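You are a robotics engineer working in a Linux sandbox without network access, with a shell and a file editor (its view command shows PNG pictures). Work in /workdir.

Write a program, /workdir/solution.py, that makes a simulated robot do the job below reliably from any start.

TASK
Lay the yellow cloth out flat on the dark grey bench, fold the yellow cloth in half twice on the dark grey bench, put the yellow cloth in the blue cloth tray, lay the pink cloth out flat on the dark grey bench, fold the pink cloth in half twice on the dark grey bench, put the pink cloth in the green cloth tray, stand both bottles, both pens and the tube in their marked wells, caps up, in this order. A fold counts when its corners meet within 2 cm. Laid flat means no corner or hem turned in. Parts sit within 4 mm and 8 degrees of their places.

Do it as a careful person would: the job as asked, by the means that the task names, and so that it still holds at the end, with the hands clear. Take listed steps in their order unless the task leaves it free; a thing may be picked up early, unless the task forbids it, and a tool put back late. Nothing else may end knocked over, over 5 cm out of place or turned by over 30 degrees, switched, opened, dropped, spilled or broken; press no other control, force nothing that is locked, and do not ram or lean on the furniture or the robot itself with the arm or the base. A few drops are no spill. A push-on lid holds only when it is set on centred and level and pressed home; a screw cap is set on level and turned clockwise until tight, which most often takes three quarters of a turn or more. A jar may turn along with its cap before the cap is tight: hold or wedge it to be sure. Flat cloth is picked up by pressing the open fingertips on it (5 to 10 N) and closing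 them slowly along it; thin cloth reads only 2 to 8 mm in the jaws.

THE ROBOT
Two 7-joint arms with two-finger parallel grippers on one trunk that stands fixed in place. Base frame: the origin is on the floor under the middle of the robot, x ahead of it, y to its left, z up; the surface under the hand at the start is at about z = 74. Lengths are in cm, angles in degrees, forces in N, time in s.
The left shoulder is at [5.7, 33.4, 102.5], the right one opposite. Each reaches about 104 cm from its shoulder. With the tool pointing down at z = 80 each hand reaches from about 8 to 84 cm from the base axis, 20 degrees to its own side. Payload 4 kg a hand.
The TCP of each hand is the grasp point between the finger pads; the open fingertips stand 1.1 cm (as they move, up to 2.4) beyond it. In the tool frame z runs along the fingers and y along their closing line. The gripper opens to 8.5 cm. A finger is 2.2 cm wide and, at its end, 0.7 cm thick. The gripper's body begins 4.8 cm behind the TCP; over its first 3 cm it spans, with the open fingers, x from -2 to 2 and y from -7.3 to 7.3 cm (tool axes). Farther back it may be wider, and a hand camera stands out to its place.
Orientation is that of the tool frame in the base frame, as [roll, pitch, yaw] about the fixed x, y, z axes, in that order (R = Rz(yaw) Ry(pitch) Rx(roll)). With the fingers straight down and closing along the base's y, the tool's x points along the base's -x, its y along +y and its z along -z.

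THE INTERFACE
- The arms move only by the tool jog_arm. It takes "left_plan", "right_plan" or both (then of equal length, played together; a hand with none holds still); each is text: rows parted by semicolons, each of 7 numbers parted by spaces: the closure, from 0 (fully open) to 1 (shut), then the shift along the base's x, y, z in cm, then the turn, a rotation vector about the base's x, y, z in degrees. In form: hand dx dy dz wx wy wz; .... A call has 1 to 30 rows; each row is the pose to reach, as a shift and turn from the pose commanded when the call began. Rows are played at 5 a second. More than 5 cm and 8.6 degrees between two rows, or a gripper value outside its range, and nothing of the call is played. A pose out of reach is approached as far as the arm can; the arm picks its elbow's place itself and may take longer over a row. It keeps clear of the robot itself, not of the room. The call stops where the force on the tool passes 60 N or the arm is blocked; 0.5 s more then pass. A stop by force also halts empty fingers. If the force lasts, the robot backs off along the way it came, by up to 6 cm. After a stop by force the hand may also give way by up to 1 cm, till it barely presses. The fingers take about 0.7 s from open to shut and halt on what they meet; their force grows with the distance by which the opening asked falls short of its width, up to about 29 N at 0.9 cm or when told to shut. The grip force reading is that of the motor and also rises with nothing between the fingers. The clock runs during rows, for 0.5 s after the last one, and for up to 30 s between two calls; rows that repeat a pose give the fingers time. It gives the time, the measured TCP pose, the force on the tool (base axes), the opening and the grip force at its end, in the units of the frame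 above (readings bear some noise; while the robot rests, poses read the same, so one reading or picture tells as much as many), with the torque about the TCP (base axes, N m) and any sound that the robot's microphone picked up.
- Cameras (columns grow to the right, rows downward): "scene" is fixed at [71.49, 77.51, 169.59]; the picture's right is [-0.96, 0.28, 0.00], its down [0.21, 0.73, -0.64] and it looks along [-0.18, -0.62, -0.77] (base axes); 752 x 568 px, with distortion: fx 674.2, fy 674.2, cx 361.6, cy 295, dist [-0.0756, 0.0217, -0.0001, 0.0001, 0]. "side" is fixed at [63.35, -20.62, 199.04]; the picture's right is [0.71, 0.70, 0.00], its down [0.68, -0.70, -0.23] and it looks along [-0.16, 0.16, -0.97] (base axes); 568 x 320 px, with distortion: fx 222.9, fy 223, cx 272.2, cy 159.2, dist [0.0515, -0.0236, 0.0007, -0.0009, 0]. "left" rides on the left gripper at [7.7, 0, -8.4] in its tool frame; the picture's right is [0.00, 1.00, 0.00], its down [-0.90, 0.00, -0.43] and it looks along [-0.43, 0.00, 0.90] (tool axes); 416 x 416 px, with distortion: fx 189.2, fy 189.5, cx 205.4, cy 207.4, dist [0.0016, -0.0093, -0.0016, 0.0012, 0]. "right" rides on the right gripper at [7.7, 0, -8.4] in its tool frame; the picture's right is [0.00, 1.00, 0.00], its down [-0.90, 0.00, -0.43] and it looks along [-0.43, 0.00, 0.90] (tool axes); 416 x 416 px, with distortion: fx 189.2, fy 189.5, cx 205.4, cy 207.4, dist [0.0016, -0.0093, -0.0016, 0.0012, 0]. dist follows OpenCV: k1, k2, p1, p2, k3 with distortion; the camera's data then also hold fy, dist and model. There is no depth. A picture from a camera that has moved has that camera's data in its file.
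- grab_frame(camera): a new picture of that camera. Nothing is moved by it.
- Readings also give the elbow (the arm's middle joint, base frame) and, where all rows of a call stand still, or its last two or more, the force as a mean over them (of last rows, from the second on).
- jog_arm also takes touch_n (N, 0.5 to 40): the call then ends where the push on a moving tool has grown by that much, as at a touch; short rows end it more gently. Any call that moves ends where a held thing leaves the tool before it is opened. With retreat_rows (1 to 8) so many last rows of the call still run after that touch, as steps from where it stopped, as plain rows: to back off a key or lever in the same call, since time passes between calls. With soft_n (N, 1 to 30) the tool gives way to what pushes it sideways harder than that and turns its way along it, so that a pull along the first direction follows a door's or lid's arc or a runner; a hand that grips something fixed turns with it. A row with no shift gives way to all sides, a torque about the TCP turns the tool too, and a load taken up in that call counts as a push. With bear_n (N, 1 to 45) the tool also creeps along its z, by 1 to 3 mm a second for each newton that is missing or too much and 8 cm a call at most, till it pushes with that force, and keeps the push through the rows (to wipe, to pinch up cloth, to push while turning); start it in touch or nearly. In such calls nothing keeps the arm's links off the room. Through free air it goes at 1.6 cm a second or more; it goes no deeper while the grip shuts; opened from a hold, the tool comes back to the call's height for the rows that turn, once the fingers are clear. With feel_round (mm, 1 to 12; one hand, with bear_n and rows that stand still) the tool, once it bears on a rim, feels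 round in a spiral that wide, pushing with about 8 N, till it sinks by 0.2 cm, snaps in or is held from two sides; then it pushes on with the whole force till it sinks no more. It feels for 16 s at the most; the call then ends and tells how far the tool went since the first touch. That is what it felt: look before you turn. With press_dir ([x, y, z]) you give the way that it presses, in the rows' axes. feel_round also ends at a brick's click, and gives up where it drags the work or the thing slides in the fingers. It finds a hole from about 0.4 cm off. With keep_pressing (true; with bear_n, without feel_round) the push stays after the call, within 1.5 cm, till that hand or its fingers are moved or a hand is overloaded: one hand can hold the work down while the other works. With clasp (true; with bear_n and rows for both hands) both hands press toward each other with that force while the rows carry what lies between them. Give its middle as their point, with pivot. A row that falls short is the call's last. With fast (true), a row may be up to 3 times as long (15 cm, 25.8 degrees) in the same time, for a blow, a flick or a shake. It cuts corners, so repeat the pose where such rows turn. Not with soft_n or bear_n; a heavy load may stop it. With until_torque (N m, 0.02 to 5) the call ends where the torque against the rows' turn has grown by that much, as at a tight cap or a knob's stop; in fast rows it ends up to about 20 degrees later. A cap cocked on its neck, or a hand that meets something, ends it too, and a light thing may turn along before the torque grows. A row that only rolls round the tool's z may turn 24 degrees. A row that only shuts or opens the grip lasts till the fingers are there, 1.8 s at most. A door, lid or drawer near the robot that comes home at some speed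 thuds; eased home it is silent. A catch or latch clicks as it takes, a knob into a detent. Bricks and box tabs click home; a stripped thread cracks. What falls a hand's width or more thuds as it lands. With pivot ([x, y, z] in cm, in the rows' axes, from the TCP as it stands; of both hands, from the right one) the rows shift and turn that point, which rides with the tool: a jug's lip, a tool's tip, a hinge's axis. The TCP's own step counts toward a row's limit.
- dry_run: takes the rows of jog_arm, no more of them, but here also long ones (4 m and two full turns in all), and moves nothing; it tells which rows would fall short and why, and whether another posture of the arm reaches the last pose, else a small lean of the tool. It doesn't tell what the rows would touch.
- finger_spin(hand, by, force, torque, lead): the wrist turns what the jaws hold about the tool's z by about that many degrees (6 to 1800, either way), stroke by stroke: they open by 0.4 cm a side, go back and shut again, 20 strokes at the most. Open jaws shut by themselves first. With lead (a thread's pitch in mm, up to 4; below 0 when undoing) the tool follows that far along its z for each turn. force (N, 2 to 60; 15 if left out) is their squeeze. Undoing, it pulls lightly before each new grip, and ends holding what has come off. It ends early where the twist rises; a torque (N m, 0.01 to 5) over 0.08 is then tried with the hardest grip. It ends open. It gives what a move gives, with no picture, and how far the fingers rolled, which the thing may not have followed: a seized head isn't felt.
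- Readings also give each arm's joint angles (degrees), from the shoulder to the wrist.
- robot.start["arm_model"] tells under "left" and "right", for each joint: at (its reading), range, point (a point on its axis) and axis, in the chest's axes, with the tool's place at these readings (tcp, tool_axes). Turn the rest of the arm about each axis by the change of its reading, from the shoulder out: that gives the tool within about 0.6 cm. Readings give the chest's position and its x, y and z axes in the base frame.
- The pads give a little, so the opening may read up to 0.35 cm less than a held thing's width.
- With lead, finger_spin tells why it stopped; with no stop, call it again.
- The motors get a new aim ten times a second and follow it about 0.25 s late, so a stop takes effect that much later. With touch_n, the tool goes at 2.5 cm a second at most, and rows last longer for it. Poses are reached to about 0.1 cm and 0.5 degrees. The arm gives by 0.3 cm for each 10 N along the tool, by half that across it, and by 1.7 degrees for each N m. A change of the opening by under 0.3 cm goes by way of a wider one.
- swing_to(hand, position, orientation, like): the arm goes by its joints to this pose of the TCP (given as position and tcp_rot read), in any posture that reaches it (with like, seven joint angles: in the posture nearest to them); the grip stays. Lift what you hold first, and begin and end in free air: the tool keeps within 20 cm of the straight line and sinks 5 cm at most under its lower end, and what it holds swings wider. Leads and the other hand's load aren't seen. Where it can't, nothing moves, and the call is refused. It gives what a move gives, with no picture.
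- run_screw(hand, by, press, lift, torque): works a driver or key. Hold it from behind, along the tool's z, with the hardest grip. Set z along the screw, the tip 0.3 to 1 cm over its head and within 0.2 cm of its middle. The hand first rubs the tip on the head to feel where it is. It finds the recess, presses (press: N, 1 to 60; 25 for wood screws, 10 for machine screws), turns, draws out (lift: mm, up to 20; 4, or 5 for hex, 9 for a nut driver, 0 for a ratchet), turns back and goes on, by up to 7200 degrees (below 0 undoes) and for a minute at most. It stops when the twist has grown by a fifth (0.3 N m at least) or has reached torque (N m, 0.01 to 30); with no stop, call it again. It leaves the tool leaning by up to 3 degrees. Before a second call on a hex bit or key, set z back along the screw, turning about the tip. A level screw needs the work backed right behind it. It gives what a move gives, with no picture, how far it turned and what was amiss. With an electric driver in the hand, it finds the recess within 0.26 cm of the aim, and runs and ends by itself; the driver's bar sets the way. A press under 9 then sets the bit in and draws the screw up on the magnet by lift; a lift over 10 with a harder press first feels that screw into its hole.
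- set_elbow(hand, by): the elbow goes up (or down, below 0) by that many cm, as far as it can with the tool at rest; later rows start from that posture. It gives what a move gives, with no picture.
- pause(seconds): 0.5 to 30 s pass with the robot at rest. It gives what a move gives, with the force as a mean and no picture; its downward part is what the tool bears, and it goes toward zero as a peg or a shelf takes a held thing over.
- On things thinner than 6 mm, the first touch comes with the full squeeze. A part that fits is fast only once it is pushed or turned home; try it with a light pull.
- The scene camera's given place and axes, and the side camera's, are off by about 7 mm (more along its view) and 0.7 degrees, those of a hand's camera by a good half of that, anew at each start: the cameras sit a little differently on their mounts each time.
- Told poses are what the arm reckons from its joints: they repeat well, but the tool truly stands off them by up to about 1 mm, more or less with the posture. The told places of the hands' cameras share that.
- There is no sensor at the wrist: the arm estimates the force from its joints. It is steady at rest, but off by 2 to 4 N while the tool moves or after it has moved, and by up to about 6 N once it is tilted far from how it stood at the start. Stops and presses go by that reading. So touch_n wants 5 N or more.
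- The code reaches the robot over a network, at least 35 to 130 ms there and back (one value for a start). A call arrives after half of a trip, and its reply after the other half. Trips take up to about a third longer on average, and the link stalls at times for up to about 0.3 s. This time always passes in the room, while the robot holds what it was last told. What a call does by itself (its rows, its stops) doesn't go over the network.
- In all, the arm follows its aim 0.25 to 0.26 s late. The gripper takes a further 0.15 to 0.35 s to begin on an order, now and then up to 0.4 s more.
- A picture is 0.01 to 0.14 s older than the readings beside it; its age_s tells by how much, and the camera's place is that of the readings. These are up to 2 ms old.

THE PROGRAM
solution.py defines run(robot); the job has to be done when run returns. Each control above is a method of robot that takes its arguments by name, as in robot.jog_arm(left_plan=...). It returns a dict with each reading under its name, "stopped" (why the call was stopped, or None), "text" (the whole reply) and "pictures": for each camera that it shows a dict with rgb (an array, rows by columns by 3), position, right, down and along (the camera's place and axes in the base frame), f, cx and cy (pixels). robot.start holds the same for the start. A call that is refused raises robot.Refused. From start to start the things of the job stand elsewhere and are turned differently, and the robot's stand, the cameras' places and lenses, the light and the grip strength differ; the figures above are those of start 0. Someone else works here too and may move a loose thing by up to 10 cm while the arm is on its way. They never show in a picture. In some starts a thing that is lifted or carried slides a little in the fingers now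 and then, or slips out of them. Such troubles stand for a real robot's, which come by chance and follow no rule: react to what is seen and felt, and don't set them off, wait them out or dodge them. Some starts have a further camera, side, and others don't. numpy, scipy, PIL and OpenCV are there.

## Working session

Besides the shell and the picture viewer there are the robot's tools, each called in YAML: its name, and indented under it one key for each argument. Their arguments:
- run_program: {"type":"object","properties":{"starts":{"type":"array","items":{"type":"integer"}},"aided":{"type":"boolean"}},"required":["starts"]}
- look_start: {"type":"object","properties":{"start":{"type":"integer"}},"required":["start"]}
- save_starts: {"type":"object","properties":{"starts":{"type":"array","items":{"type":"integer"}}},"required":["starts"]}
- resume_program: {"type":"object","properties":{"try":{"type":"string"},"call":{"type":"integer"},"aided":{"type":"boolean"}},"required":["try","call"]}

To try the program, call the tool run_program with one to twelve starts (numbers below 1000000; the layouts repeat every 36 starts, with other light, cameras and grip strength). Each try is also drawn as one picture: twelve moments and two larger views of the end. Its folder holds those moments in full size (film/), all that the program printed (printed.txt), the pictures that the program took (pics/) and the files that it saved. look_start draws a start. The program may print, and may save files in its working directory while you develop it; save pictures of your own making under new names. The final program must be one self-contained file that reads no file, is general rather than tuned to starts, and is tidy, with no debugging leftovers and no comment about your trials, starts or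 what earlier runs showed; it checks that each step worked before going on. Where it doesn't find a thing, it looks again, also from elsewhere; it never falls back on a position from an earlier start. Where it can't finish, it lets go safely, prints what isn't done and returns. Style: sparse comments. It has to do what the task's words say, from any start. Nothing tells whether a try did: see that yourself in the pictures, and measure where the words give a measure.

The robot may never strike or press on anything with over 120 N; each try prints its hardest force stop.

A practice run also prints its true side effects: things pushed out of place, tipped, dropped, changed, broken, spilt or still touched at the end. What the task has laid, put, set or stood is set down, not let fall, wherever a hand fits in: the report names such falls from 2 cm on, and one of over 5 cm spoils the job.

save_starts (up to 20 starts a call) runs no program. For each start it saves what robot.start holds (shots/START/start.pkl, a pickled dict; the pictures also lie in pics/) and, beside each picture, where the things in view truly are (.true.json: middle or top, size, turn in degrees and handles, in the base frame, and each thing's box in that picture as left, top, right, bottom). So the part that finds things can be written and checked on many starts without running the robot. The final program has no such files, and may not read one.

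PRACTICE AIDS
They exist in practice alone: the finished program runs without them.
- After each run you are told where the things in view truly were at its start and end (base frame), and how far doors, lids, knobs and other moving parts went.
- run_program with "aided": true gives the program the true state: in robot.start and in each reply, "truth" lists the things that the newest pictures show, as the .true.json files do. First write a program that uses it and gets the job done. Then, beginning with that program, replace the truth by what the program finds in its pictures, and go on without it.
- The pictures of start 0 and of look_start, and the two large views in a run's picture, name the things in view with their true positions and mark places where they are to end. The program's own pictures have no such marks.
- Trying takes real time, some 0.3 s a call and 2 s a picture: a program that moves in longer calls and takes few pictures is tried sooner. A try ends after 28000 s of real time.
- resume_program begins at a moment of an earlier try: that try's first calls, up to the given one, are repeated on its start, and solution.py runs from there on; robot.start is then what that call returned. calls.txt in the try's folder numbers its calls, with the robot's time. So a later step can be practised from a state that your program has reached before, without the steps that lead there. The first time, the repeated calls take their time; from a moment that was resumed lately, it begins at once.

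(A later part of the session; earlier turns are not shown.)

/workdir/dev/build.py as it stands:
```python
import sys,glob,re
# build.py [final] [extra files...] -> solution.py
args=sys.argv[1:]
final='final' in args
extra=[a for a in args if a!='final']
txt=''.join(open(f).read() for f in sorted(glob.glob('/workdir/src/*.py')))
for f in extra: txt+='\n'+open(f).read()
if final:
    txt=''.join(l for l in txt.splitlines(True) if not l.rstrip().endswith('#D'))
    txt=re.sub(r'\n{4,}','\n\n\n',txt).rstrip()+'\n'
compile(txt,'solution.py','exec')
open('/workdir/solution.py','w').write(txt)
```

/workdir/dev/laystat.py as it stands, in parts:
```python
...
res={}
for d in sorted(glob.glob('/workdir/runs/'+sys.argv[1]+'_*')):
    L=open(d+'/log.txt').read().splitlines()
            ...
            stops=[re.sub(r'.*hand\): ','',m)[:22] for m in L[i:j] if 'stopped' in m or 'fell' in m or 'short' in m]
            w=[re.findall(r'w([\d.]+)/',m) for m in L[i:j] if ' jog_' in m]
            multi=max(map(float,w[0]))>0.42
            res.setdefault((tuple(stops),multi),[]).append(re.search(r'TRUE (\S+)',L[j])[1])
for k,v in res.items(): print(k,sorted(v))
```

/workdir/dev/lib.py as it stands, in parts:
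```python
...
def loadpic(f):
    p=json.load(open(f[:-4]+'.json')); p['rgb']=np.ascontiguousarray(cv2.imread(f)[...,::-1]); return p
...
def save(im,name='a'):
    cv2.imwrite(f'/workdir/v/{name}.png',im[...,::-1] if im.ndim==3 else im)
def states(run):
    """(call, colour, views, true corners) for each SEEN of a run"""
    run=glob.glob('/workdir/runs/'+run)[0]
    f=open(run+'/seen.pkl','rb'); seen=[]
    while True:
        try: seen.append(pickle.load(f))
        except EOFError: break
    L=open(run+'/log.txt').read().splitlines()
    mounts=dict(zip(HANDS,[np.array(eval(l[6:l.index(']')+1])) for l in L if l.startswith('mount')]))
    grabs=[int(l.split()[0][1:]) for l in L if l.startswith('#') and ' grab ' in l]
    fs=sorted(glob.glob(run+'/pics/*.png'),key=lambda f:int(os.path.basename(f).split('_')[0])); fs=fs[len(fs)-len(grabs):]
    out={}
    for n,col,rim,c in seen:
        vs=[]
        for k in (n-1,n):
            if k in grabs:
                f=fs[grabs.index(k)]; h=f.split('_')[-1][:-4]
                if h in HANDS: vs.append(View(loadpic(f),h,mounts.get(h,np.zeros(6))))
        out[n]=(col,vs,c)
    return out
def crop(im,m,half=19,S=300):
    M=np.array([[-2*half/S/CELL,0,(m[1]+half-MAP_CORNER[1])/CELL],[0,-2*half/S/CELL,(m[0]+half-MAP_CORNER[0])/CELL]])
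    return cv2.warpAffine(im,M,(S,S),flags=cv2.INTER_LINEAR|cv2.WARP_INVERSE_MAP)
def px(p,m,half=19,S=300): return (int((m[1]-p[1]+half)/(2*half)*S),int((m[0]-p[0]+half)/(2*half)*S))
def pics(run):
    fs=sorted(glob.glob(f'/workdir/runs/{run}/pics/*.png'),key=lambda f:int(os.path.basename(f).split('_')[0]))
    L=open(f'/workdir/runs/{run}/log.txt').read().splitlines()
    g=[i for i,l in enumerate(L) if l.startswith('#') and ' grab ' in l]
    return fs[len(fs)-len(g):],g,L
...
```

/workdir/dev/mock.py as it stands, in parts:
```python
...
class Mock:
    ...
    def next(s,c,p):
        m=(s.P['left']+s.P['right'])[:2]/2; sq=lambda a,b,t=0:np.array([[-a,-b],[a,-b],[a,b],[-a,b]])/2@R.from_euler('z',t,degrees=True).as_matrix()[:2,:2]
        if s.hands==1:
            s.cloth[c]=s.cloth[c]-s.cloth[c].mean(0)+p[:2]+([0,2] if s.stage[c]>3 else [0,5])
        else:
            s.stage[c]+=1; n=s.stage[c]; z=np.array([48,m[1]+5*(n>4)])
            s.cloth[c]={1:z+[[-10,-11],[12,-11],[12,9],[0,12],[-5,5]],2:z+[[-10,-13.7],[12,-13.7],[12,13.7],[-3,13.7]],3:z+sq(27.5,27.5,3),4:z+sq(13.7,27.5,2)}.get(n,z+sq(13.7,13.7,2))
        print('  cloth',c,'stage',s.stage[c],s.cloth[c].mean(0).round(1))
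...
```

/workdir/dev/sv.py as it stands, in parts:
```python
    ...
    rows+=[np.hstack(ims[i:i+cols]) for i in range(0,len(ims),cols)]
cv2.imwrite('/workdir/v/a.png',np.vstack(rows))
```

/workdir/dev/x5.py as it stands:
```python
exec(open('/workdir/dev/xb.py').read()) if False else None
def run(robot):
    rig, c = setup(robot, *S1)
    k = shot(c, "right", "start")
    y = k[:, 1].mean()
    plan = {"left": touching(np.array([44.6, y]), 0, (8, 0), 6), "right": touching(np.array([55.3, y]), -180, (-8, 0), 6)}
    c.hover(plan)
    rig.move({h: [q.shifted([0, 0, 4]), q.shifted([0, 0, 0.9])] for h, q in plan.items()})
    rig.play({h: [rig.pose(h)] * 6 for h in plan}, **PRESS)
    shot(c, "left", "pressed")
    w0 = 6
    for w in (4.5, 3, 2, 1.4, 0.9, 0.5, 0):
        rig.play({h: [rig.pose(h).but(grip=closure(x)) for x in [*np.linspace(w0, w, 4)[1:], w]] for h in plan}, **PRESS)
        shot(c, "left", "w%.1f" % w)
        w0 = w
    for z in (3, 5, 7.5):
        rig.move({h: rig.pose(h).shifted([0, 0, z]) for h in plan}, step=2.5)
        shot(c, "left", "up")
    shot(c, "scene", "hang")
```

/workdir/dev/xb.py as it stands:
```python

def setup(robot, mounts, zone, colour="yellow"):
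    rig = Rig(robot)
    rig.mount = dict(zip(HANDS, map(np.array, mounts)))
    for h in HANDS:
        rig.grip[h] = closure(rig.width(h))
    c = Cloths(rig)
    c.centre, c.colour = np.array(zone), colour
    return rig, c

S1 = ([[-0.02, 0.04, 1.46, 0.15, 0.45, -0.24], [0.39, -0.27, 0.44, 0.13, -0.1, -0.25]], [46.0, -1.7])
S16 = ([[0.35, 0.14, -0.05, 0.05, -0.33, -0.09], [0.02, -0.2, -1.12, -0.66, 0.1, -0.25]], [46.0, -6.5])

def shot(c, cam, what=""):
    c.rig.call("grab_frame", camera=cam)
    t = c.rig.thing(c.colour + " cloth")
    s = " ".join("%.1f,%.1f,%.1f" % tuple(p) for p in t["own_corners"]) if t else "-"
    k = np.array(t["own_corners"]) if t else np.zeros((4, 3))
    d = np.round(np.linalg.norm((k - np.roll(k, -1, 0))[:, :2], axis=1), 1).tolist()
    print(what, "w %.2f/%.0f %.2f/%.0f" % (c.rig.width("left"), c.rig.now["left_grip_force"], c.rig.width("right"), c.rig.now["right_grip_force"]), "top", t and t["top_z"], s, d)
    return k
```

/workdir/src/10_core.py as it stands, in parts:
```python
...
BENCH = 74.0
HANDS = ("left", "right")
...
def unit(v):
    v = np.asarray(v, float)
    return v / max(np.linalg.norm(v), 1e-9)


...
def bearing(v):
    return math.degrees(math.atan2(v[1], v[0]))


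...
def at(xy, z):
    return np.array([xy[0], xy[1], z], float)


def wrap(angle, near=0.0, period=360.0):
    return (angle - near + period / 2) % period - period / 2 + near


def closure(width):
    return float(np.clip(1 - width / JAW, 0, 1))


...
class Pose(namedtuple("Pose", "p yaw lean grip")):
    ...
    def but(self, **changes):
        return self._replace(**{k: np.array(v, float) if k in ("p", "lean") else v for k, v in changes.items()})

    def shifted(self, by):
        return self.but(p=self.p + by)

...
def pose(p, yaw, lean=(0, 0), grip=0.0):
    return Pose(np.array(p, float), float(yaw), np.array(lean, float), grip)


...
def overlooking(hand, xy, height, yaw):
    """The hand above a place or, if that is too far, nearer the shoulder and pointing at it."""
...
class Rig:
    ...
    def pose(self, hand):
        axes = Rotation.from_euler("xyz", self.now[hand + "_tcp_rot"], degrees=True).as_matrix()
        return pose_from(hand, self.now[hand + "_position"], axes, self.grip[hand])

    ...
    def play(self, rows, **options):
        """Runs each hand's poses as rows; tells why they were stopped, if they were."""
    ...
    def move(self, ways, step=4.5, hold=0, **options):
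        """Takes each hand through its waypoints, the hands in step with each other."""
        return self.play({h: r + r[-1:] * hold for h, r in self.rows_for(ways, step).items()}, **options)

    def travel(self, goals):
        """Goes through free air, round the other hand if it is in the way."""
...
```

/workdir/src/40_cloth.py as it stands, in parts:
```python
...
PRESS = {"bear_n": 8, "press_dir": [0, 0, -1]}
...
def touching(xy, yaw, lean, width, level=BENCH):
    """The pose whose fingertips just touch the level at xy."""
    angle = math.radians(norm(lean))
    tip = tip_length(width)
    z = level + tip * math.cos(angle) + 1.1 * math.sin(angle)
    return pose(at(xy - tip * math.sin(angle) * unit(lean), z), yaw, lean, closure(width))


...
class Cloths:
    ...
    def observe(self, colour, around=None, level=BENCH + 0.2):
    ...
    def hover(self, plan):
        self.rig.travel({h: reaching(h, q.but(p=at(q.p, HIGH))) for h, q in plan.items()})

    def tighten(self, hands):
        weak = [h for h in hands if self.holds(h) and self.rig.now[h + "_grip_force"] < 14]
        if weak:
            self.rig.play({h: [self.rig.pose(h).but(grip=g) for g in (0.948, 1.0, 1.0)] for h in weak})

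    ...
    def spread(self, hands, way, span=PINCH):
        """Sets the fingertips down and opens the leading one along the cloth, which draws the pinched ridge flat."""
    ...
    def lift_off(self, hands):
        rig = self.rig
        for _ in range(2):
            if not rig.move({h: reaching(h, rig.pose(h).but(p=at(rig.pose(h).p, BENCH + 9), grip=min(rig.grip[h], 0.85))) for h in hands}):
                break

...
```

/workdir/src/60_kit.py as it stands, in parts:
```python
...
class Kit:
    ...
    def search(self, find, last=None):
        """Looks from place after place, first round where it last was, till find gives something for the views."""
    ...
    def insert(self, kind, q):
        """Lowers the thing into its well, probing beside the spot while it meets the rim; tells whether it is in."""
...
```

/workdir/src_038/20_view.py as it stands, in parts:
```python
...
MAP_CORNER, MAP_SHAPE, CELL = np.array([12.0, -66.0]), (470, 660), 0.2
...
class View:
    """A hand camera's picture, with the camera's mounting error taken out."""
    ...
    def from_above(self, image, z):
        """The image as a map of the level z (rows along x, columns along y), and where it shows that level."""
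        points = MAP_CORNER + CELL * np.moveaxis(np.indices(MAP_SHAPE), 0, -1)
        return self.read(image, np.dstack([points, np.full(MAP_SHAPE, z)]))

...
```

resume_program:
  try: "runs/038_start1"
  call: 94
  aided: true

```text
start 1: the program ran to its end; ended at 325 s after 26 calls; force stops 0; side effects: yellow cloth is still touched; picture: runs/040_start1/film.png
truly, at the start (base frame, cm): yellow cloth middle [59.3, 11.5, 75.8], its own corners [[49.8, 13.5, 74.1], [53.0, 6.2, 74.1], [65.7, 11.9, 74.1], [58.2, 19.6, 74.1]], 31% lying open; dark grey bench top [58.8, 2.0, 74.0], turned -90.0 degrees; blue cloth tray top [59.3, -29.5, 74.4], turned -90.0 degrees; pink cloth middle [59.9, -9.4, 75.6], its own corners [[51.3, -13.9, 74.1], [58.2, -11.3, 74.1], [70.6, -13.4, 74.1], [59.1, -13.7, 74.9]], 30% lying open; green cloth tray top [36.8, -29.5, 74.4], turned -90.0 degrees; kit block middle [58.5, 33.6, 75.5], turned -76.0 degrees; alcohol bottle middle [47.9, 48.0, 78.7], turned 178.0 degrees; cleaner bottle middle [31.6, 20.6, 78.7], turned 7.0 degrees; swab tube middle [40.6, 38.6, 78.1], turned -144.0 degrees; flux pen middle [46.7, 26.4, 74.8], turned -9.0 degrees; oil pen middle [31.5, 34.1, 74.8], turned 36.0 degrees; green cloth tray middle [36.8, -29.5, 75.2], turned -90.0 degrees; blue cloth tray middle [59.3, -29.5, 75.2], turned -90.0 degrees
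truly, at the end (base frame, cm): yellow cloth middle [49.5, 0.4, 83.9], its own corners [[43.2, 1.1, 77.4], [44.0, -1.2, 77.4], [42.1, -0.8, 78.6], [43.0, 1.2, 77.9]], 9% lying open; dark grey bench top [58.8, 2.0, 74.0], turned -90.0 degrees; blue cloth tray top [59.3, -29.5, 74.4], turned -90.0 degrees; pink cloth middle [79.9, -3.7, 76.1], its own corners [[73.7, -8.0, 74.1], [82.6, 3.0, 74.1], [80.8, -9.8, 74.2], [81.5, -14.7, 74.1]], 24% lying open; green cloth tray top [36.8, -29.5, 74.4], turned -90.0 degrees; kit block middle [58.5, 33.6, 75.5], turned -76.0 degrees; alcohol bottle middle [47.9, 48.0, 78.7], turned 178.0 degrees; cleaner bottle middle [31.6, 20.6, 78.7], turned 7.0 degrees; swab tube middle [40.6, 38.6, 78.1], turned -144.0 degrees; flux pen middle [46.7, 26.4, 74.8], turned -9.0 degrees; oil pen middle [31.5, 34.1, 74.8], turned 36.0 degrees; blue cloth tray middle [59.3, -29.5, 75.2], turned -90.0 degrees; green cloth tray middle [36.8, -29.5, 75.2], turned -90.0 degrees; tissue box middle [88.3, -22.0, 76.7], turned -91.0 degrees
start w 8.52/0 8.52/0 top 75.8 44.1,14.3,74.1 43.7,-13.2,74.1 43.1,-13.7,74.3 42.9,14.2,74.2 [27.5, 0.8, 27.9, 1.2]
pressed w 6.05/0 6.07/2 top 75.6 44.1,14.3,74.1 43.7,-13.2,74.1 43.2,-13.7,74.3 42.9,14.2,74.2 [27.5, 0.7, 27.9, 1.2]
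w4.5 w 4.44/1 4.44/2 top 75.5 43.7,13.5,74.1 43.5,-12.4,74.1 43.1,-12.8,74.3 42.8,13.3,74.2 [25.9, 0.6, 26.1, 0.9]
w3.0 w 2.93/1 2.83/1 top 76.3 43.7,12.8,74.1 43.5,-11.6,74.1 43.2,-12.1,74.3 42.9,12.6,74.2 [24.4, 0.6, 24.7, 0.8]
w2.0 w 1.99/2 1.99/1 top 76.4 43.7,12.3,74.1 43.4,-11.1,74.1 43.1,-11.5,74.3 42.9,12.1,74.2 [23.4, 0.5, 23.6, 0.8]
w1.4 w 1.37/2 1.49/4 top 76.5 43.5,12.0,74.1 43.4,-11.0,74.1 42.5,-10.4,74.3 42.7,11.7,74.2 [23.0, 1.1, 22.1, 0.9]
w0.9 w 0.79/0 0.79/0 top 76.9 43.7,11.9,74.1 43.7,-11.4,74.1 42.2,-9.6,74.1 42.8,11.3,74.3 [23.3, 2.3, 20.9, 1.1]
w0.5 w 0.43/20 0.60/0 top 76.7 43.0,11.8,74.1 43.4,-11.2,74.1 41.7,-9.3,74.1 42.2,11.1,74.3 [23.0, 2.5, 20.4, 1.1]
w0.0 w 0.48/27 0.29/27 top 76.5 42.8,11.9,74.1 43.7,-11.4,74.1 41.8,-9.3,74.1 41.8,11.1,74.3 [23.3, 2.8, 20.4, 1.3]
up w 0.48/27 0.29/27 top 78.8 42.8,11.4,74.1 43.4,-10.6,74.1 41.5,-8.5,74.1 42.1,11.0,74.3 [22.0, 2.8, 19.5, 0.8]
up w 0.48/26 0.29/26 top 83.8 43.0,7.5,74.1 43.4,-6.8,74.1 41.6,-4.6,74.1 42.4,7.2,74.1 [14.3, 2.8, 11.8, 0.7]
up w 0.48/26 0.29/28 top 91.3 43.2,1.0,77.4 44.0,-0.9,77.4 42.1,-0.6,78.6 43.0,1.2,77.9 [2.1, 1.9, 2.0, 0.3]
hang w 0.48/26 0.29/28 top 91.3 43.2,1.0,77.4 44.0,-1.2,77.4 42.1,-0.8,78.6 43.0,1.2,77.9 [2.3, 1.9, 2.2, 0.3]
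```

```bash
cd /workdir && ls runs/040_start1/pics | tail -16 && cat > dev/last.py <<'E'
# last.py RUN n size [x0 y0 x1 y1] : the last n pictures of a run, cropped and contrast-stretched
import sys,glob,os,cv2,numpy as np
run=sorted(glob.glob('/workdir/runs/'+sys.argv[1]+'*'))[-1]
fs=sorted(glob.glob(run+'/pics/*.png'),key=lambda f:int(os.path.basename(f).split('_')[0]))
fs=eval('fs['+sys.argv[2]+']'); S=int(sys.argv[3]); ims=[]
for f in fs:
    im=cv2.imread(f)
    if len(sys.argv)>4 and 'scene' not in f:
        x0,y0,x1,y1=map(int,sys.argv[4:8]); im=im[y0:y1,x0:x1]
    elif 'scene' in f: im=im[130:430,300:600]
    im=cv2.resize(im,(S,S),interpolation=cv2.INTER_CUBIC).astype(np.float32)
    im=im+1.2*(im-cv2.GaussianBlur(im,(0,0),S/30))
    im=np.clip(im,0,255).astype(np.uint8)
    cv2.putText(im,os.path.basename(f)[:-4],(3,12),0,.4,(0,0,255)); ims.append(im)
cols=min(len(ims),max(1,1600//S)); ims+=[ims[0]*0]*(-len(ims)%cols)
cv2.imwrite('/workdir/v/a.png',np.vstack([np.hstack(ims[i:i+cols]) for i in range(0,len(ims),cols)]))
E
python3 dev/last.py 040 -12:-1 390 115 200 295 380
```

```text
130_left.json
130_left.png
132_left.json
132_left.png
134_left.json
134_left.png
137_left.json
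137_left.png
139_left.json
139_left.png
141_left.json
141_left.png
143_left.json
143_left.png
144_scene.json
144_scene.png
```

View /workdir/v/a.png

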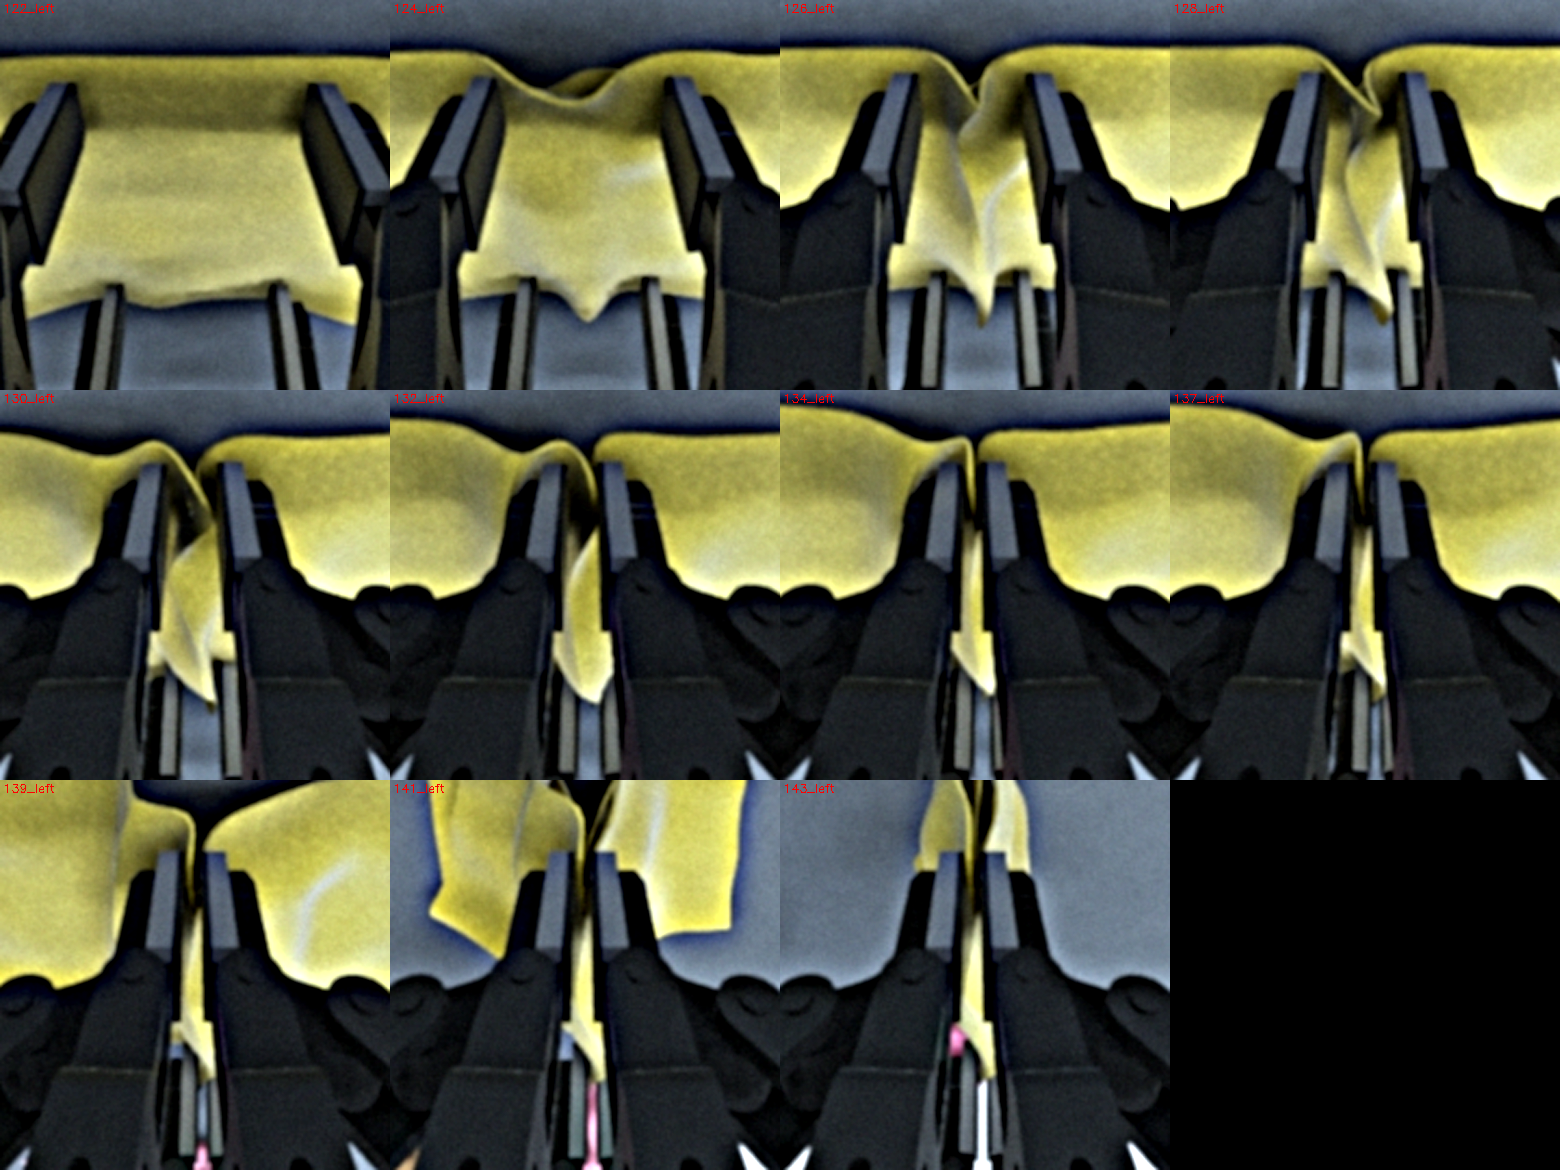

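```bash
cd /workdir
cat > dev/seq.py <<'E'
# seq.py size RUN:slice ... : blended ortho view at each SEEN with grips of the next round
import sys; sys.path.insert(0,'/workdir/dev')
from lib import *
import re
S=int(sys.argv[1]); rows=[]
for arg in sys.argv[2:]:
    run,sl=arg.split('@'); fs,g,L=pics(run)
    mounts=dict(zip(HANDS,[np.array(eval(l[6:l.index(']')+1])) for l in L if l.startswith('mount')]))
    idx=eval('[i for i,l in enumerate(L) if l.startswith("SEEN")]['+sl+']'); ims=[]
    for j in idx:
        k=max(k for k,x in enumerate(g) if x<j)
        c=np.array(eval(L[j][L[j].index('[['):])); mid=(c.min(0)+c.max(0))[:2]/2
        best=None
        for f in fs[k-1:k+1]:
            h=f.split('_')[-1][:-4]
            if h not in HANDS: continue
            v=View(loadpic(f),h,mounts[h]); im,seen=v.from_above(v.rgb,BENCH+.3)
            best=im*seen[...,None] if best is None else np.where((seen&((best.sum(2)==0)|(np.indices(MAP_SHAPE)[1]*CELL+MAP_CORNER[1]<mid[1])))[...,None],im,best)
        im=crop(best.astype(np.uint8),mid,19,S).astype(np.float32)
        im=np.clip(im+1.5*(im-cv2.GaussianBlur(im,(0,0),S/40)),0,255).astype(np.uint8)
        for n,p in enumerate(c): cv2.putText(im,str(n),tuple(np.add(px(p,mid,19,S),(-3,4))),0,.35,(255,0,0))
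        if j+1<len(L) and L[j+1].startswith('ROUND') and '[(' in L[j+1]:
            for xy,flat in eval(L[j+1][L[j+1].index('[('):]): cv2.circle(im,px(xy,mid,19,S),4,(0,0,255) if flat else (0,160,0),1)
        w=next((re.findall(r'w([\d.]+)/',m) for m,n in zip(L[j:],L[j+1:]) if n.startswith(('LAY','SEEN')) and ' jog_' in m),'')
        cv2.putText(im,'%s#%s %s %s'%(run.split('start')[1],L[g[k]].split()[0][1:],re.search(r'TRUE (\S+)',L[j])[1],' '.join(w)),(2,S-4),0,.4,(0,255,255))
        ims.append(im)
    cols=1800//S; ims+=[ims[0]*0]*(-len(ims)%cols)
    rows+=[np.hstack(ims[i:i+cols]) for i in range(0,len(ims),cols)]
save(np.vstack(rows))
E
python3 dev/seq.py 225 039_start40@12:20 039_start50@5:13 039_start52@2:10 039_start66@6:14
```

```text
(no output)
```

View /workdir/v/a.png

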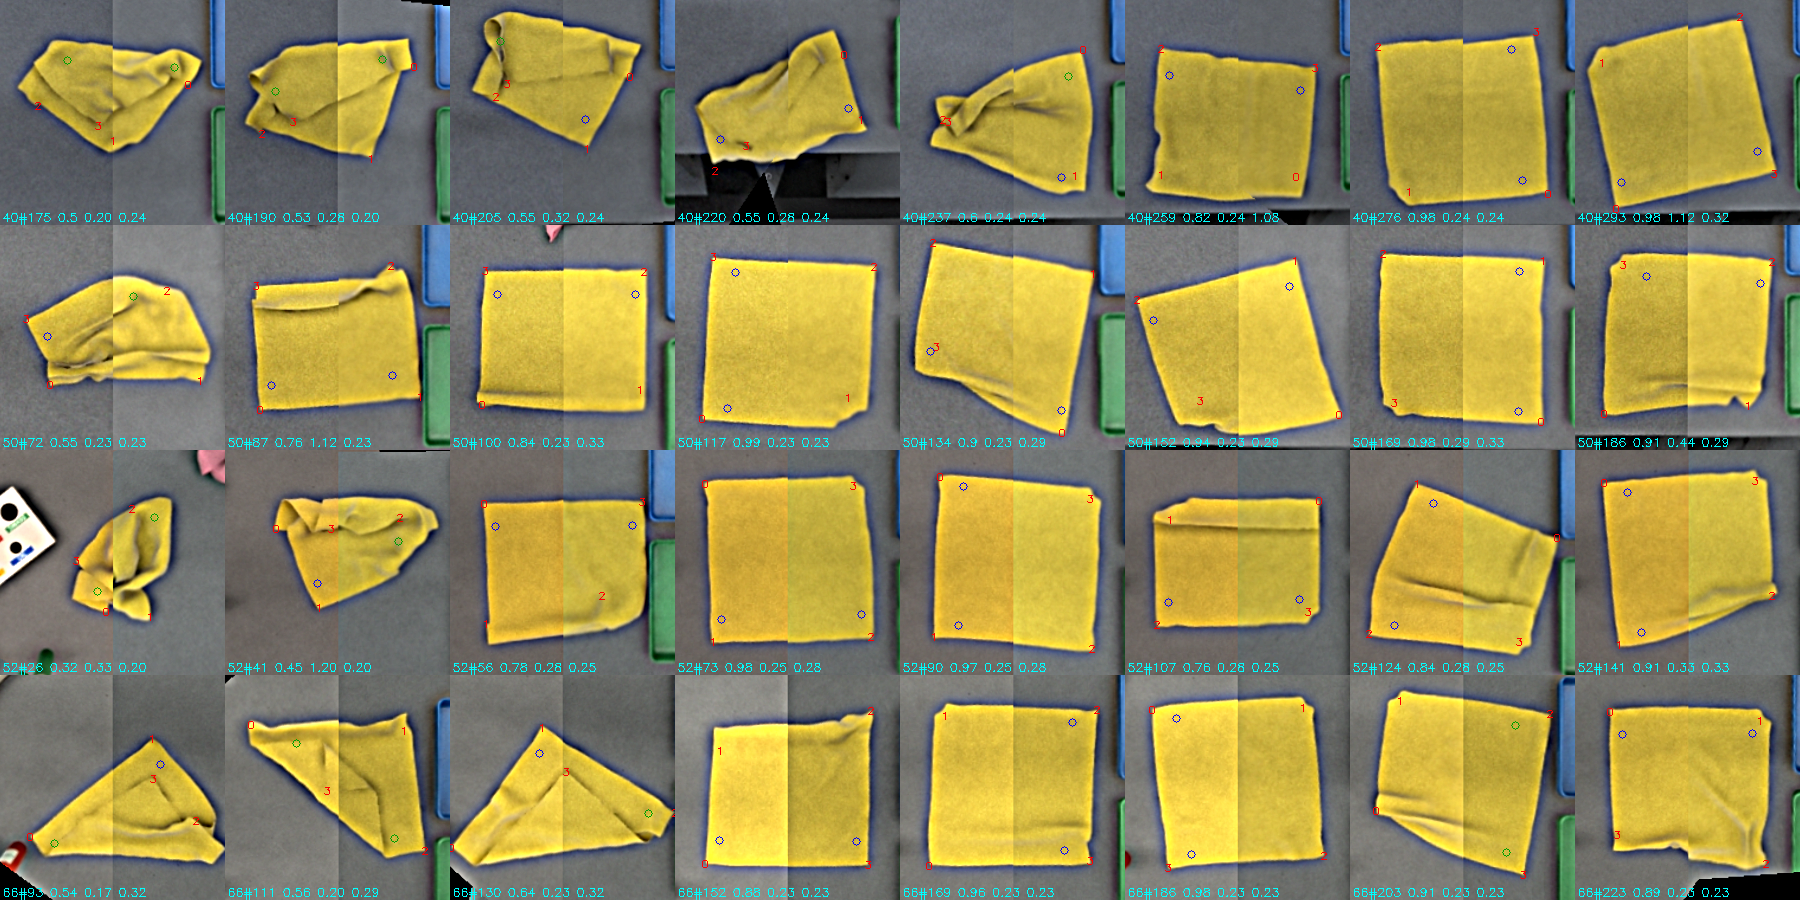

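```bash
cd /workdir && cat >> dev/xb.py <<'E'

def gather(c, plan, w0, n=10, end=0.0):
    rig = c.rig
    rig.move({h: [q.shifted([0, 0, 4]), q.shifted([0, 0, 0.9])] for h, q in plan.items()})
    rig.play({h: [rig.pose(h)] * 6 for h in plan}, **PRESS)
    grips = [*np.linspace(closure(w0), 0.985, n)[1:], 0.948, 1.0]
    rig.play({h: [rig.pose(h).but(grip=g) for g in grips] for h in plan}, **PRESS)
    c.tighten(plan)

def lay_folded(c, way, low=4.2, lean=0, step=2.5, reach=23):
    rig = c.rig
    poses = {h: rig.pose(h) for h in HANDS}
    path = [(0, 15.8, 0), (10, 12.3, 0), (reach - 3, low + 1, lean), (reach, low, lean)]
    rig.move({h: [q.but(p=at(q.p[:2] + d * way, BENCH + z), lean=q.lean - l * way) for d, z, l in path] for h, q in poses.items()}, step=step)

def release_folded(c, way):
    rig = c.rig
    rig.move({h: rig.pose(h).but(grip=closure(4)) for h in HANDS}, hold=1)
    rig.move({h: [rig.pose(h).shifted(at(d * way, z)) for d, z in [(2.5, 1.2), (3.5, 3), (3.5, 9)]] for h in HANDS}, step=2.5)
E
cat > dev/x5.py <<'E'
def run(robot):
    rig, c = setup(robot, *S1)
    k = shot(c, "right", "start")
    y = k[:, 1].mean()
    W = 7.6
    plan = {"left": touching(np.array([44.8, y]), 0, (8, 0), W), "right": touching(np.array([55.3, y]), -180, (-8, 0), W)}
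    c.hover(plan)
    gather(c, plan, W, 13)
    shot(c, "left", "shut")
    shot(c, "right", "shut")
    way = np.array([0, -1.0])
    rig.move({h: [rig.pose(h).shifted([0, 0, 13]), rig.pose(h).shifted([0, 12, 15.5])] for h in plan}, step=3, hold=3)
    shot(c, "scene", "hang")
    lay_folded(c, way)
    shot(c, "left", "laid")
    release_folded(c, way)
    shot(c, "left", "free")
    shot(c, "right", "free")
E
python3 dev/build.py dev/xb.py dev/x5.py
```

```text
(no output)
```

resume_program:
  try: "runs/038_start1"
  call: 94
  aided: true

```text
start 1: the program ran to its end; ended at 322 s after 15 calls; force stops 0; side effects: none; picture: runs/041_start1/film.png
truly, at the start (base frame, cm): yellow cloth middle [59.3, 11.5, 75.8], its own corners [[49.8, 13.5, 74.1], [53.0, 6.2, 74.1], [65.7, 11.9, 74.1], [58.2, 19.6, 74.1]], 31% lying open; dark grey bench top [58.8, 2.0, 74.0], turned -90.0 degrees; blue cloth tray top [59.3, -29.5, 74.4], turned -90.0 degrees; pink cloth middle [59.9, -9.4, 75.6], its own corners [[51.3, -13.9, 74.1], [58.2, -11.3, 74.1], [70.6, -13.4, 74.1], [59.1, -13.7, 74.9]], 30% lying open; green cloth tray top [36.8, -29.5, 74.4], turned -90.0 degrees; kit block middle [58.5, 33.6, 75.5], turned -76.0 degrees; alcohol bottle middle [47.9, 48.0, 78.7], turned 178.0 degrees; cleaner bottle middle [31.6, 20.6, 78.7], turned 7.0 degrees; swab tube middle [40.6, 38.6, 78.1], turned -144.0 degrees; flux pen middle [46.7, 26.4, 74.8], turned -9.0 degrees; oil pen middle [31.5, 34.1, 74.8], turned 36.0 degrees; green cloth tray middle [36.8, -29.5, 75.2], turned -90.0 degrees; blue cloth tray middle [59.3, -29.5, 75.2], turned -90.0 degrees
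truly, at the end (base frame, cm): yellow cloth middle [49.8, -7.5, 74.6], its own corners [[45.4, 1.0, 74.1], [44.1, -1.5, 74.1], [42.7, -2.5, 74.1], [43.4, -0.1, 74.1]], 28% lying open; dark grey bench top [58.8, 2.0, 74.0], turned -90.0 degrees; blue cloth tray top [59.3, -29.5, 74.4], turned -90.0 degrees; pink cloth middle [79.9, -3.7, 76.1], its own corners [[73.7, -8.0, 74.1], [82.6, 3.0, 74.1], [80.8, -9.8, 74.2], [81.5, -14.7, 74.1]], 24% lying open; green cloth tray top [36.8, -29.5, 74.4], turned -90.0 degrees; kit block middle [58.5, 33.6, 75.5], turned -76.0 degrees; alcohol bottle middle [47.9, 48.0, 78.7], turned 178.0 degrees; cleaner bottle middle [31.6, 20.6, 78.7], turned 7.0 degrees; swab tube middle [40.6, 38.6, 78.1], turned -144.0 degrees; flux pen middle [46.7, 26.4, 74.8], turned -9.0 degrees; oil pen middle [31.5, 34.1, 74.8], turned 36.0 degrees; blue cloth tray middle [59.3, -29.5, 75.2], turned -90.0 degrees; green cloth tray middle [36.8, -29.5, 75.2], turned -90.0 degrees; tissue box middle [88.3, -22.0, 76.7], turned -91.0 degrees; finger cot box middle [88.8, -37.0, 77.5], turned -90.0 degrees
start w 8.52/0 8.52/0 top 75.8 44.1,14.3,74.1 43.7,-13.2,74.1 43.1,-13.7,74.3 42.9,14.2,74.2 [27.5, 0.8, 27.9, 1.2]
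shut w 0.41/27 0.36/27 top 77.7 43.5,10.6,74.1 43.8,-9.9,74.1 43.4,-10.2,74.3 42.9,10.5,74.2 [20.5, 0.5, 20.7, 0.6]
shut w 0.41/27 0.36/27 top 77.7 43.5,10.6,74.1 43.8,-9.9,74.1 43.4,-10.2,74.3 42.9,10.5,74.2 [20.5, 0.5, 20.7, 0.6]
hang w 0.41/27 0.36/27 top 92.8 45.6,12.6,77.2 43.6,11.1,79.3 43.0,10.5,79.1 43.0,13.4,79.3 [2.5, 0.8, 2.9, 2.7]
laid w 0.41/27 0.36/26 top 79.1 45.3,0.9,74.1 44.1,-1.6,74.1 42.7,-2.6,74.1 43.4,-0.2,74.1 [2.8, 1.7, 2.5, 2.2]
free w 4.01/0 3.96/0 top 76.3 45.4,1.0,74.1 44.1,-1.5,74.1 42.7,-2.5,74.1 43.4,-0.1,74.1 [2.8, 1.7, 2.5, 2.3]
free w 4.01/0 3.96/0 top 76.3 45.4,1.0,74.1 44.1,-1.5,74.1 42.7,-2.5,74.1 43.4,-0.1,74.1 [2.8, 1.7, 2.5, 2.3]
```

```bash
cd /workdir && python3 dev/last.py 041 -6: 400
```

```text
(no output)
```

View /workdir/v/a.png

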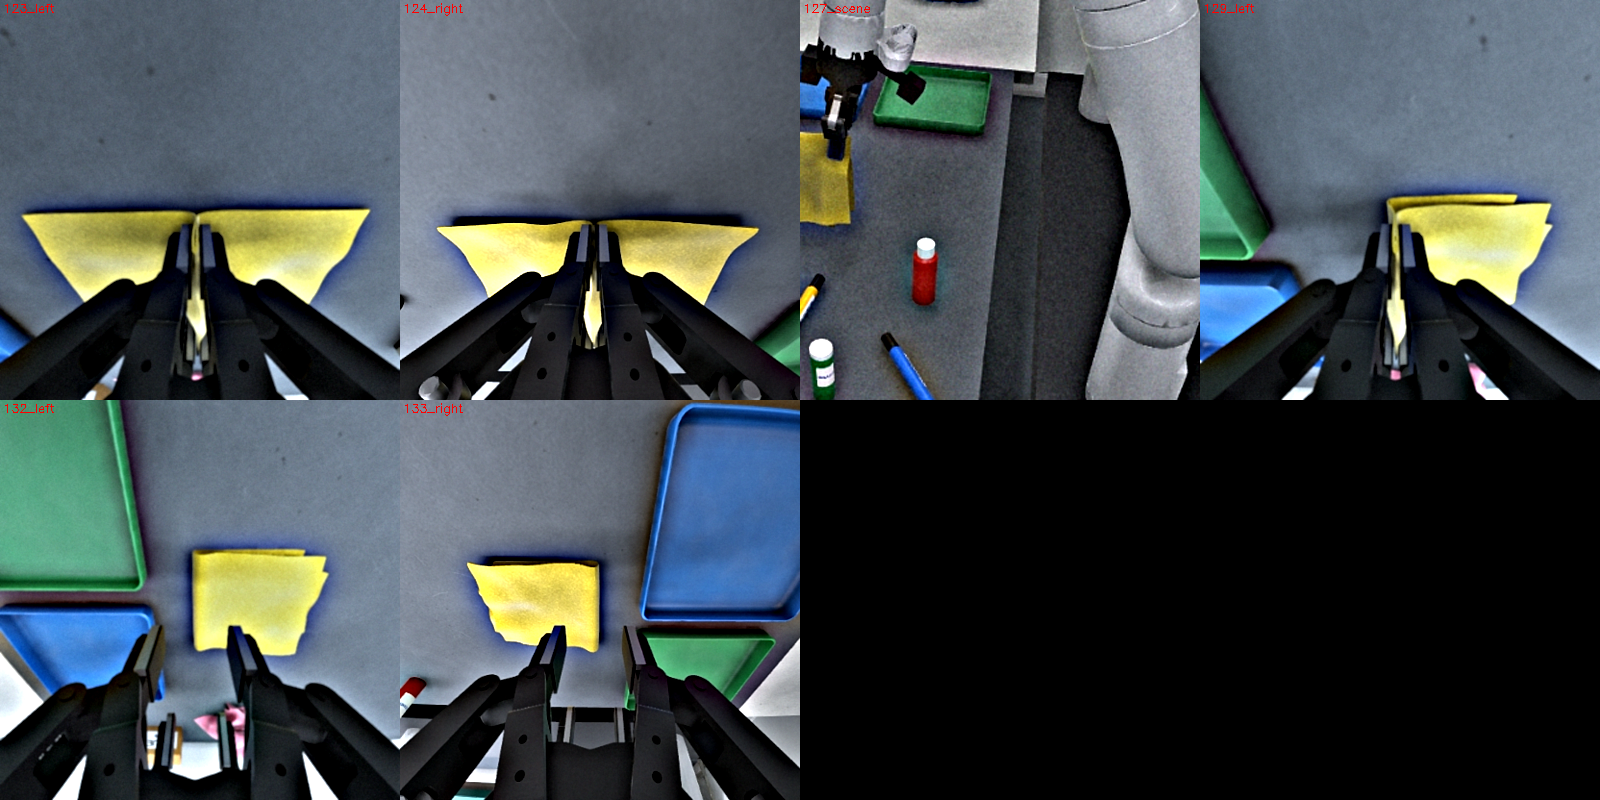

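```bash
cd /workdir && cat > dev/x5.py <<'E'
def run(robot):
    rig, c = setup(robot, *S1)
    k = shot(c, "right", "start")
    y = k[:, 1].mean()
    W = 7.6
    plan = {"left": touching(np.array([44.8, y]), 0, (8, 0), W), "right": touching(np.array([55.3, y]), -180, (-8, 0), W)}
    c.hover(plan)
    gather(c, plan, W, 13)
    way = np.array([0, -1.0])
    rig.move({h: [rig.pose(h).shifted([0, 0, 13]), rig.pose(h).shifted([0, 16, 15.5])] for h in plan}, step=3, hold=3)
    lay_folded(c, way, low=3.4, lean=35)
    release_folded(c, way)
    patch = c.observe("yellow", level=BENCH + 1)
    shot(c, "right", "folded")
    q = patch.quad
    corner = q[np.argmax(q[:, 0] - q[:, 1])]
    inward = unit(patch.middle - corner)
    print(np.round(q, 1), patch.sides)
    rig.travel({"left": overlooking("left", patch.middle + [-4, 26], 22, 90)})
    plan = {"right": touching(corner + 4.4 * inward, wrap(bearing(inward) - 90, -146, 180), (0, 0), 6)}
    c.hover(plan)
    gather(c, plan, 6)
    shot(c, "right", "shut")
    p = rig.pose("right")
    rig.move({"right": [p.shifted(at(8 * inward, 13)), p.shifted(at(10 * inward, 20))]}, step=3, hold=3)
    shot(c, "scene", "hang")
    shot(c, "left", "hang")
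    rig.move({"right": [p.shifted(at(d * inward, z)) for d, z in [(14, 16), (8, 12), (-2, 2.5), (-3, 1)]]}, step=2.5)
    shot(c, "left", "laid")
    c.spread(["right"], -inward)
    c.lift_off(["right"])
    rig.move({"right": rig.pose("right").shifted([0, 0, 10]).but(grip=0)})
    shot(c, "right", "free")
    shot(c, "left", "free")
E
python3 dev/build.py dev/xb.py dev/x5.py; cat > dev/o.sh <<'E'
#!/bin/bash
cd /workdir; r=$(ls runs | tail -1); python3 dev/last.py ${r%%_*} "$@"
E
chmod +x dev/o.sh
```

```text
(no output)
```

resume_program:
  try: "runs/038_start1"
  call: 94
  aided: true

```text
start 1: the program ran to its end; ended at 361 s after 31 calls; force stops 0; side effects: none; picture: runs/042_start1/film.png
truly, at the start (base frame, cm): yellow cloth middle [59.3, 11.5, 75.8], its own corners [[49.8, 13.5, 74.1], [53.0, 6.2, 74.1], [65.7, 11.9, 74.1], [58.2, 19.6, 74.1]], 31% lying open; dark grey bench top [58.8, 2.0, 74.0], turned -90.0 degrees; blue cloth tray top [59.3, -29.5, 74.4], turned -90.0 degrees; pink cloth middle [59.9, -9.4, 75.6], its own corners [[51.3, -13.9, 74.1], [58.2, -11.3, 74.1], [70.6, -13.4, 74.1], [59.1, -13.7, 74.9]], 30% lying open; green cloth tray top [36.8, -29.5, 74.4], turned -90.0 degrees; kit block middle [58.5, 33.6, 75.5], turned -76.0 degrees; alcohol bottle middle [47.9, 48.0, 78.7], turned 178.0 degrees; cleaner bottle middle [31.6, 20.6, 78.7], turned 7.0 degrees; swab tube middle [40.6, 38.6, 78.1], turned -144.0 degrees; flux pen middle [46.7, 26.4, 74.8], turned -9.0 degrees; oil pen middle [31.5, 34.1, 74.8], turned 36.0 degrees; green cloth tray middle [36.8, -29.5, 75.2], turned -90.0 degrees; blue cloth tray middle [59.3, -29.5, 75.2], turned -90.0 degrees
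truly, at the end (base frame, cm): yellow cloth middle [51.6, -6.3, 75.2], its own corners [[52.0, 5.3, 74.4], [47.9, 2.6, 74.1], [40.1, -9.2, 74.2], [47.0, -1.7, 76.8]], 33% lying open; dark grey bench top [58.8, 2.0, 74.0], turned -90.0 degrees; blue cloth tray top [59.3, -29.5, 74.4], turned -90.0 degrees; pink cloth middle [79.9, -3.7, 76.1], its own corners [[73.7, -8.0, 74.1], [82.6, 3.0, 74.1], [80.8, -9.8, 74.2], [81.5, -14.7, 74.1]], 24% lying open; green cloth tray top [36.8, -29.5, 74.4], turned -90.0 degrees; kit block middle [58.5, 33.6, 75.5], turned -76.0 degrees; alcohol bottle middle [47.9, 48.0, 78.7], turned 178.0 degrees; cleaner bottle middle [31.6, 20.6, 78.7], turned 7.0 degrees; swab tube middle [40.6, 38.6, 78.1], turned -144.0 degrees; flux pen middle [46.7, 26.4, 74.8], turned -9.0 degrees; oil pen middle [31.5, 34.1, 74.8], turned 36.0 degrees; blue cloth tray middle [59.3, -29.5, 75.2], turned -90.0 degrees; green cloth tray middle [36.8, -29.5, 75.2], turned -90.0 degrees; tissue box middle [88.3, -22.0, 76.7], turned -91.0 degrees; finger cot box middle [88.8, -37.0, 77.5], turned -90.0 degrees; black plug middle [50.4, 61.3, 74.6], turned -90.0 degrees
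start w 8.52/0 8.52/0 top 75.8 44.1,14.3,74.1 43.7,-13.2,74.1 43.1,-13.7,74.3 42.9,14.2,74.2 [27.5, 0.8, 27.9, 1.2]
folded w 8.47/0 8.47/0 top 76.8 45.2,5.9,74.1 44.8,2.4,74.1 43.4,1.2,74.1 42.3,2.4,74.1 [3.5, 1.8, 1.6, 4.5]
[[ 42.6   5.5]
 [ 43.3 -11.5]
 [ 56.6 -10.6]
 [ 56.6   3.8]] [17.0596455  13.33823787 14.42890773 14.10097184]
shut w 8.47/0 0.24/26 top 77.3 46.1,4.7,74.1 45.2,1.6,74.1 43.8,0.3,74.1 43.8,-0.3,74.7 [3.2, 1.9, 0.6, 5.5]
hang w 8.47/0 0.24/27 top 96.2 51.9,4.1,80.0 46.8,-0.4,76.5 40.4,-5.8,80.0 45.5,3.0,82.1 [6.8, 8.4, 10.2, 6.5]
hang w 8.47/0 0.24/27 top 96.2 52.1,3.8,80.0 47.2,-0.8,76.5 40.6,-5.8,80.0 45.9,2.6,82.0 [6.7, 8.3, 9.9, 6.3]
laid w 8.47/0 0.24/27 top 78.4 52.1,5.4,74.4 48.0,3.0,74.1 40.3,-8.4,74.2 47.2,-1.2,77.2 [4.8, 13.8, 10.0, 8.2]
free w 8.47/0 8.52/0 top 78.5 52.0,5.3,74.4 47.9,2.6,74.1 40.1,-9.2,74.2 47.0,-1.7,76.8 [4.9, 14.1, 10.2, 8.6]
free w 8.47/0 8.52/0 top 78.5 52.0,5.3,74.4 47.9,2.6,74.1 40.1,-9.2,74.2 47.0,-1.7,76.8 [4.9, 14.1, 10.2, 8.6]
```

```bash
cd /workdir && sed -i 's/im=im\[130:430,300:600\]/im=im[130:430,170:470]/' dev/last.py && dev/o.sh -7: 400
```

```text
(no output)
```

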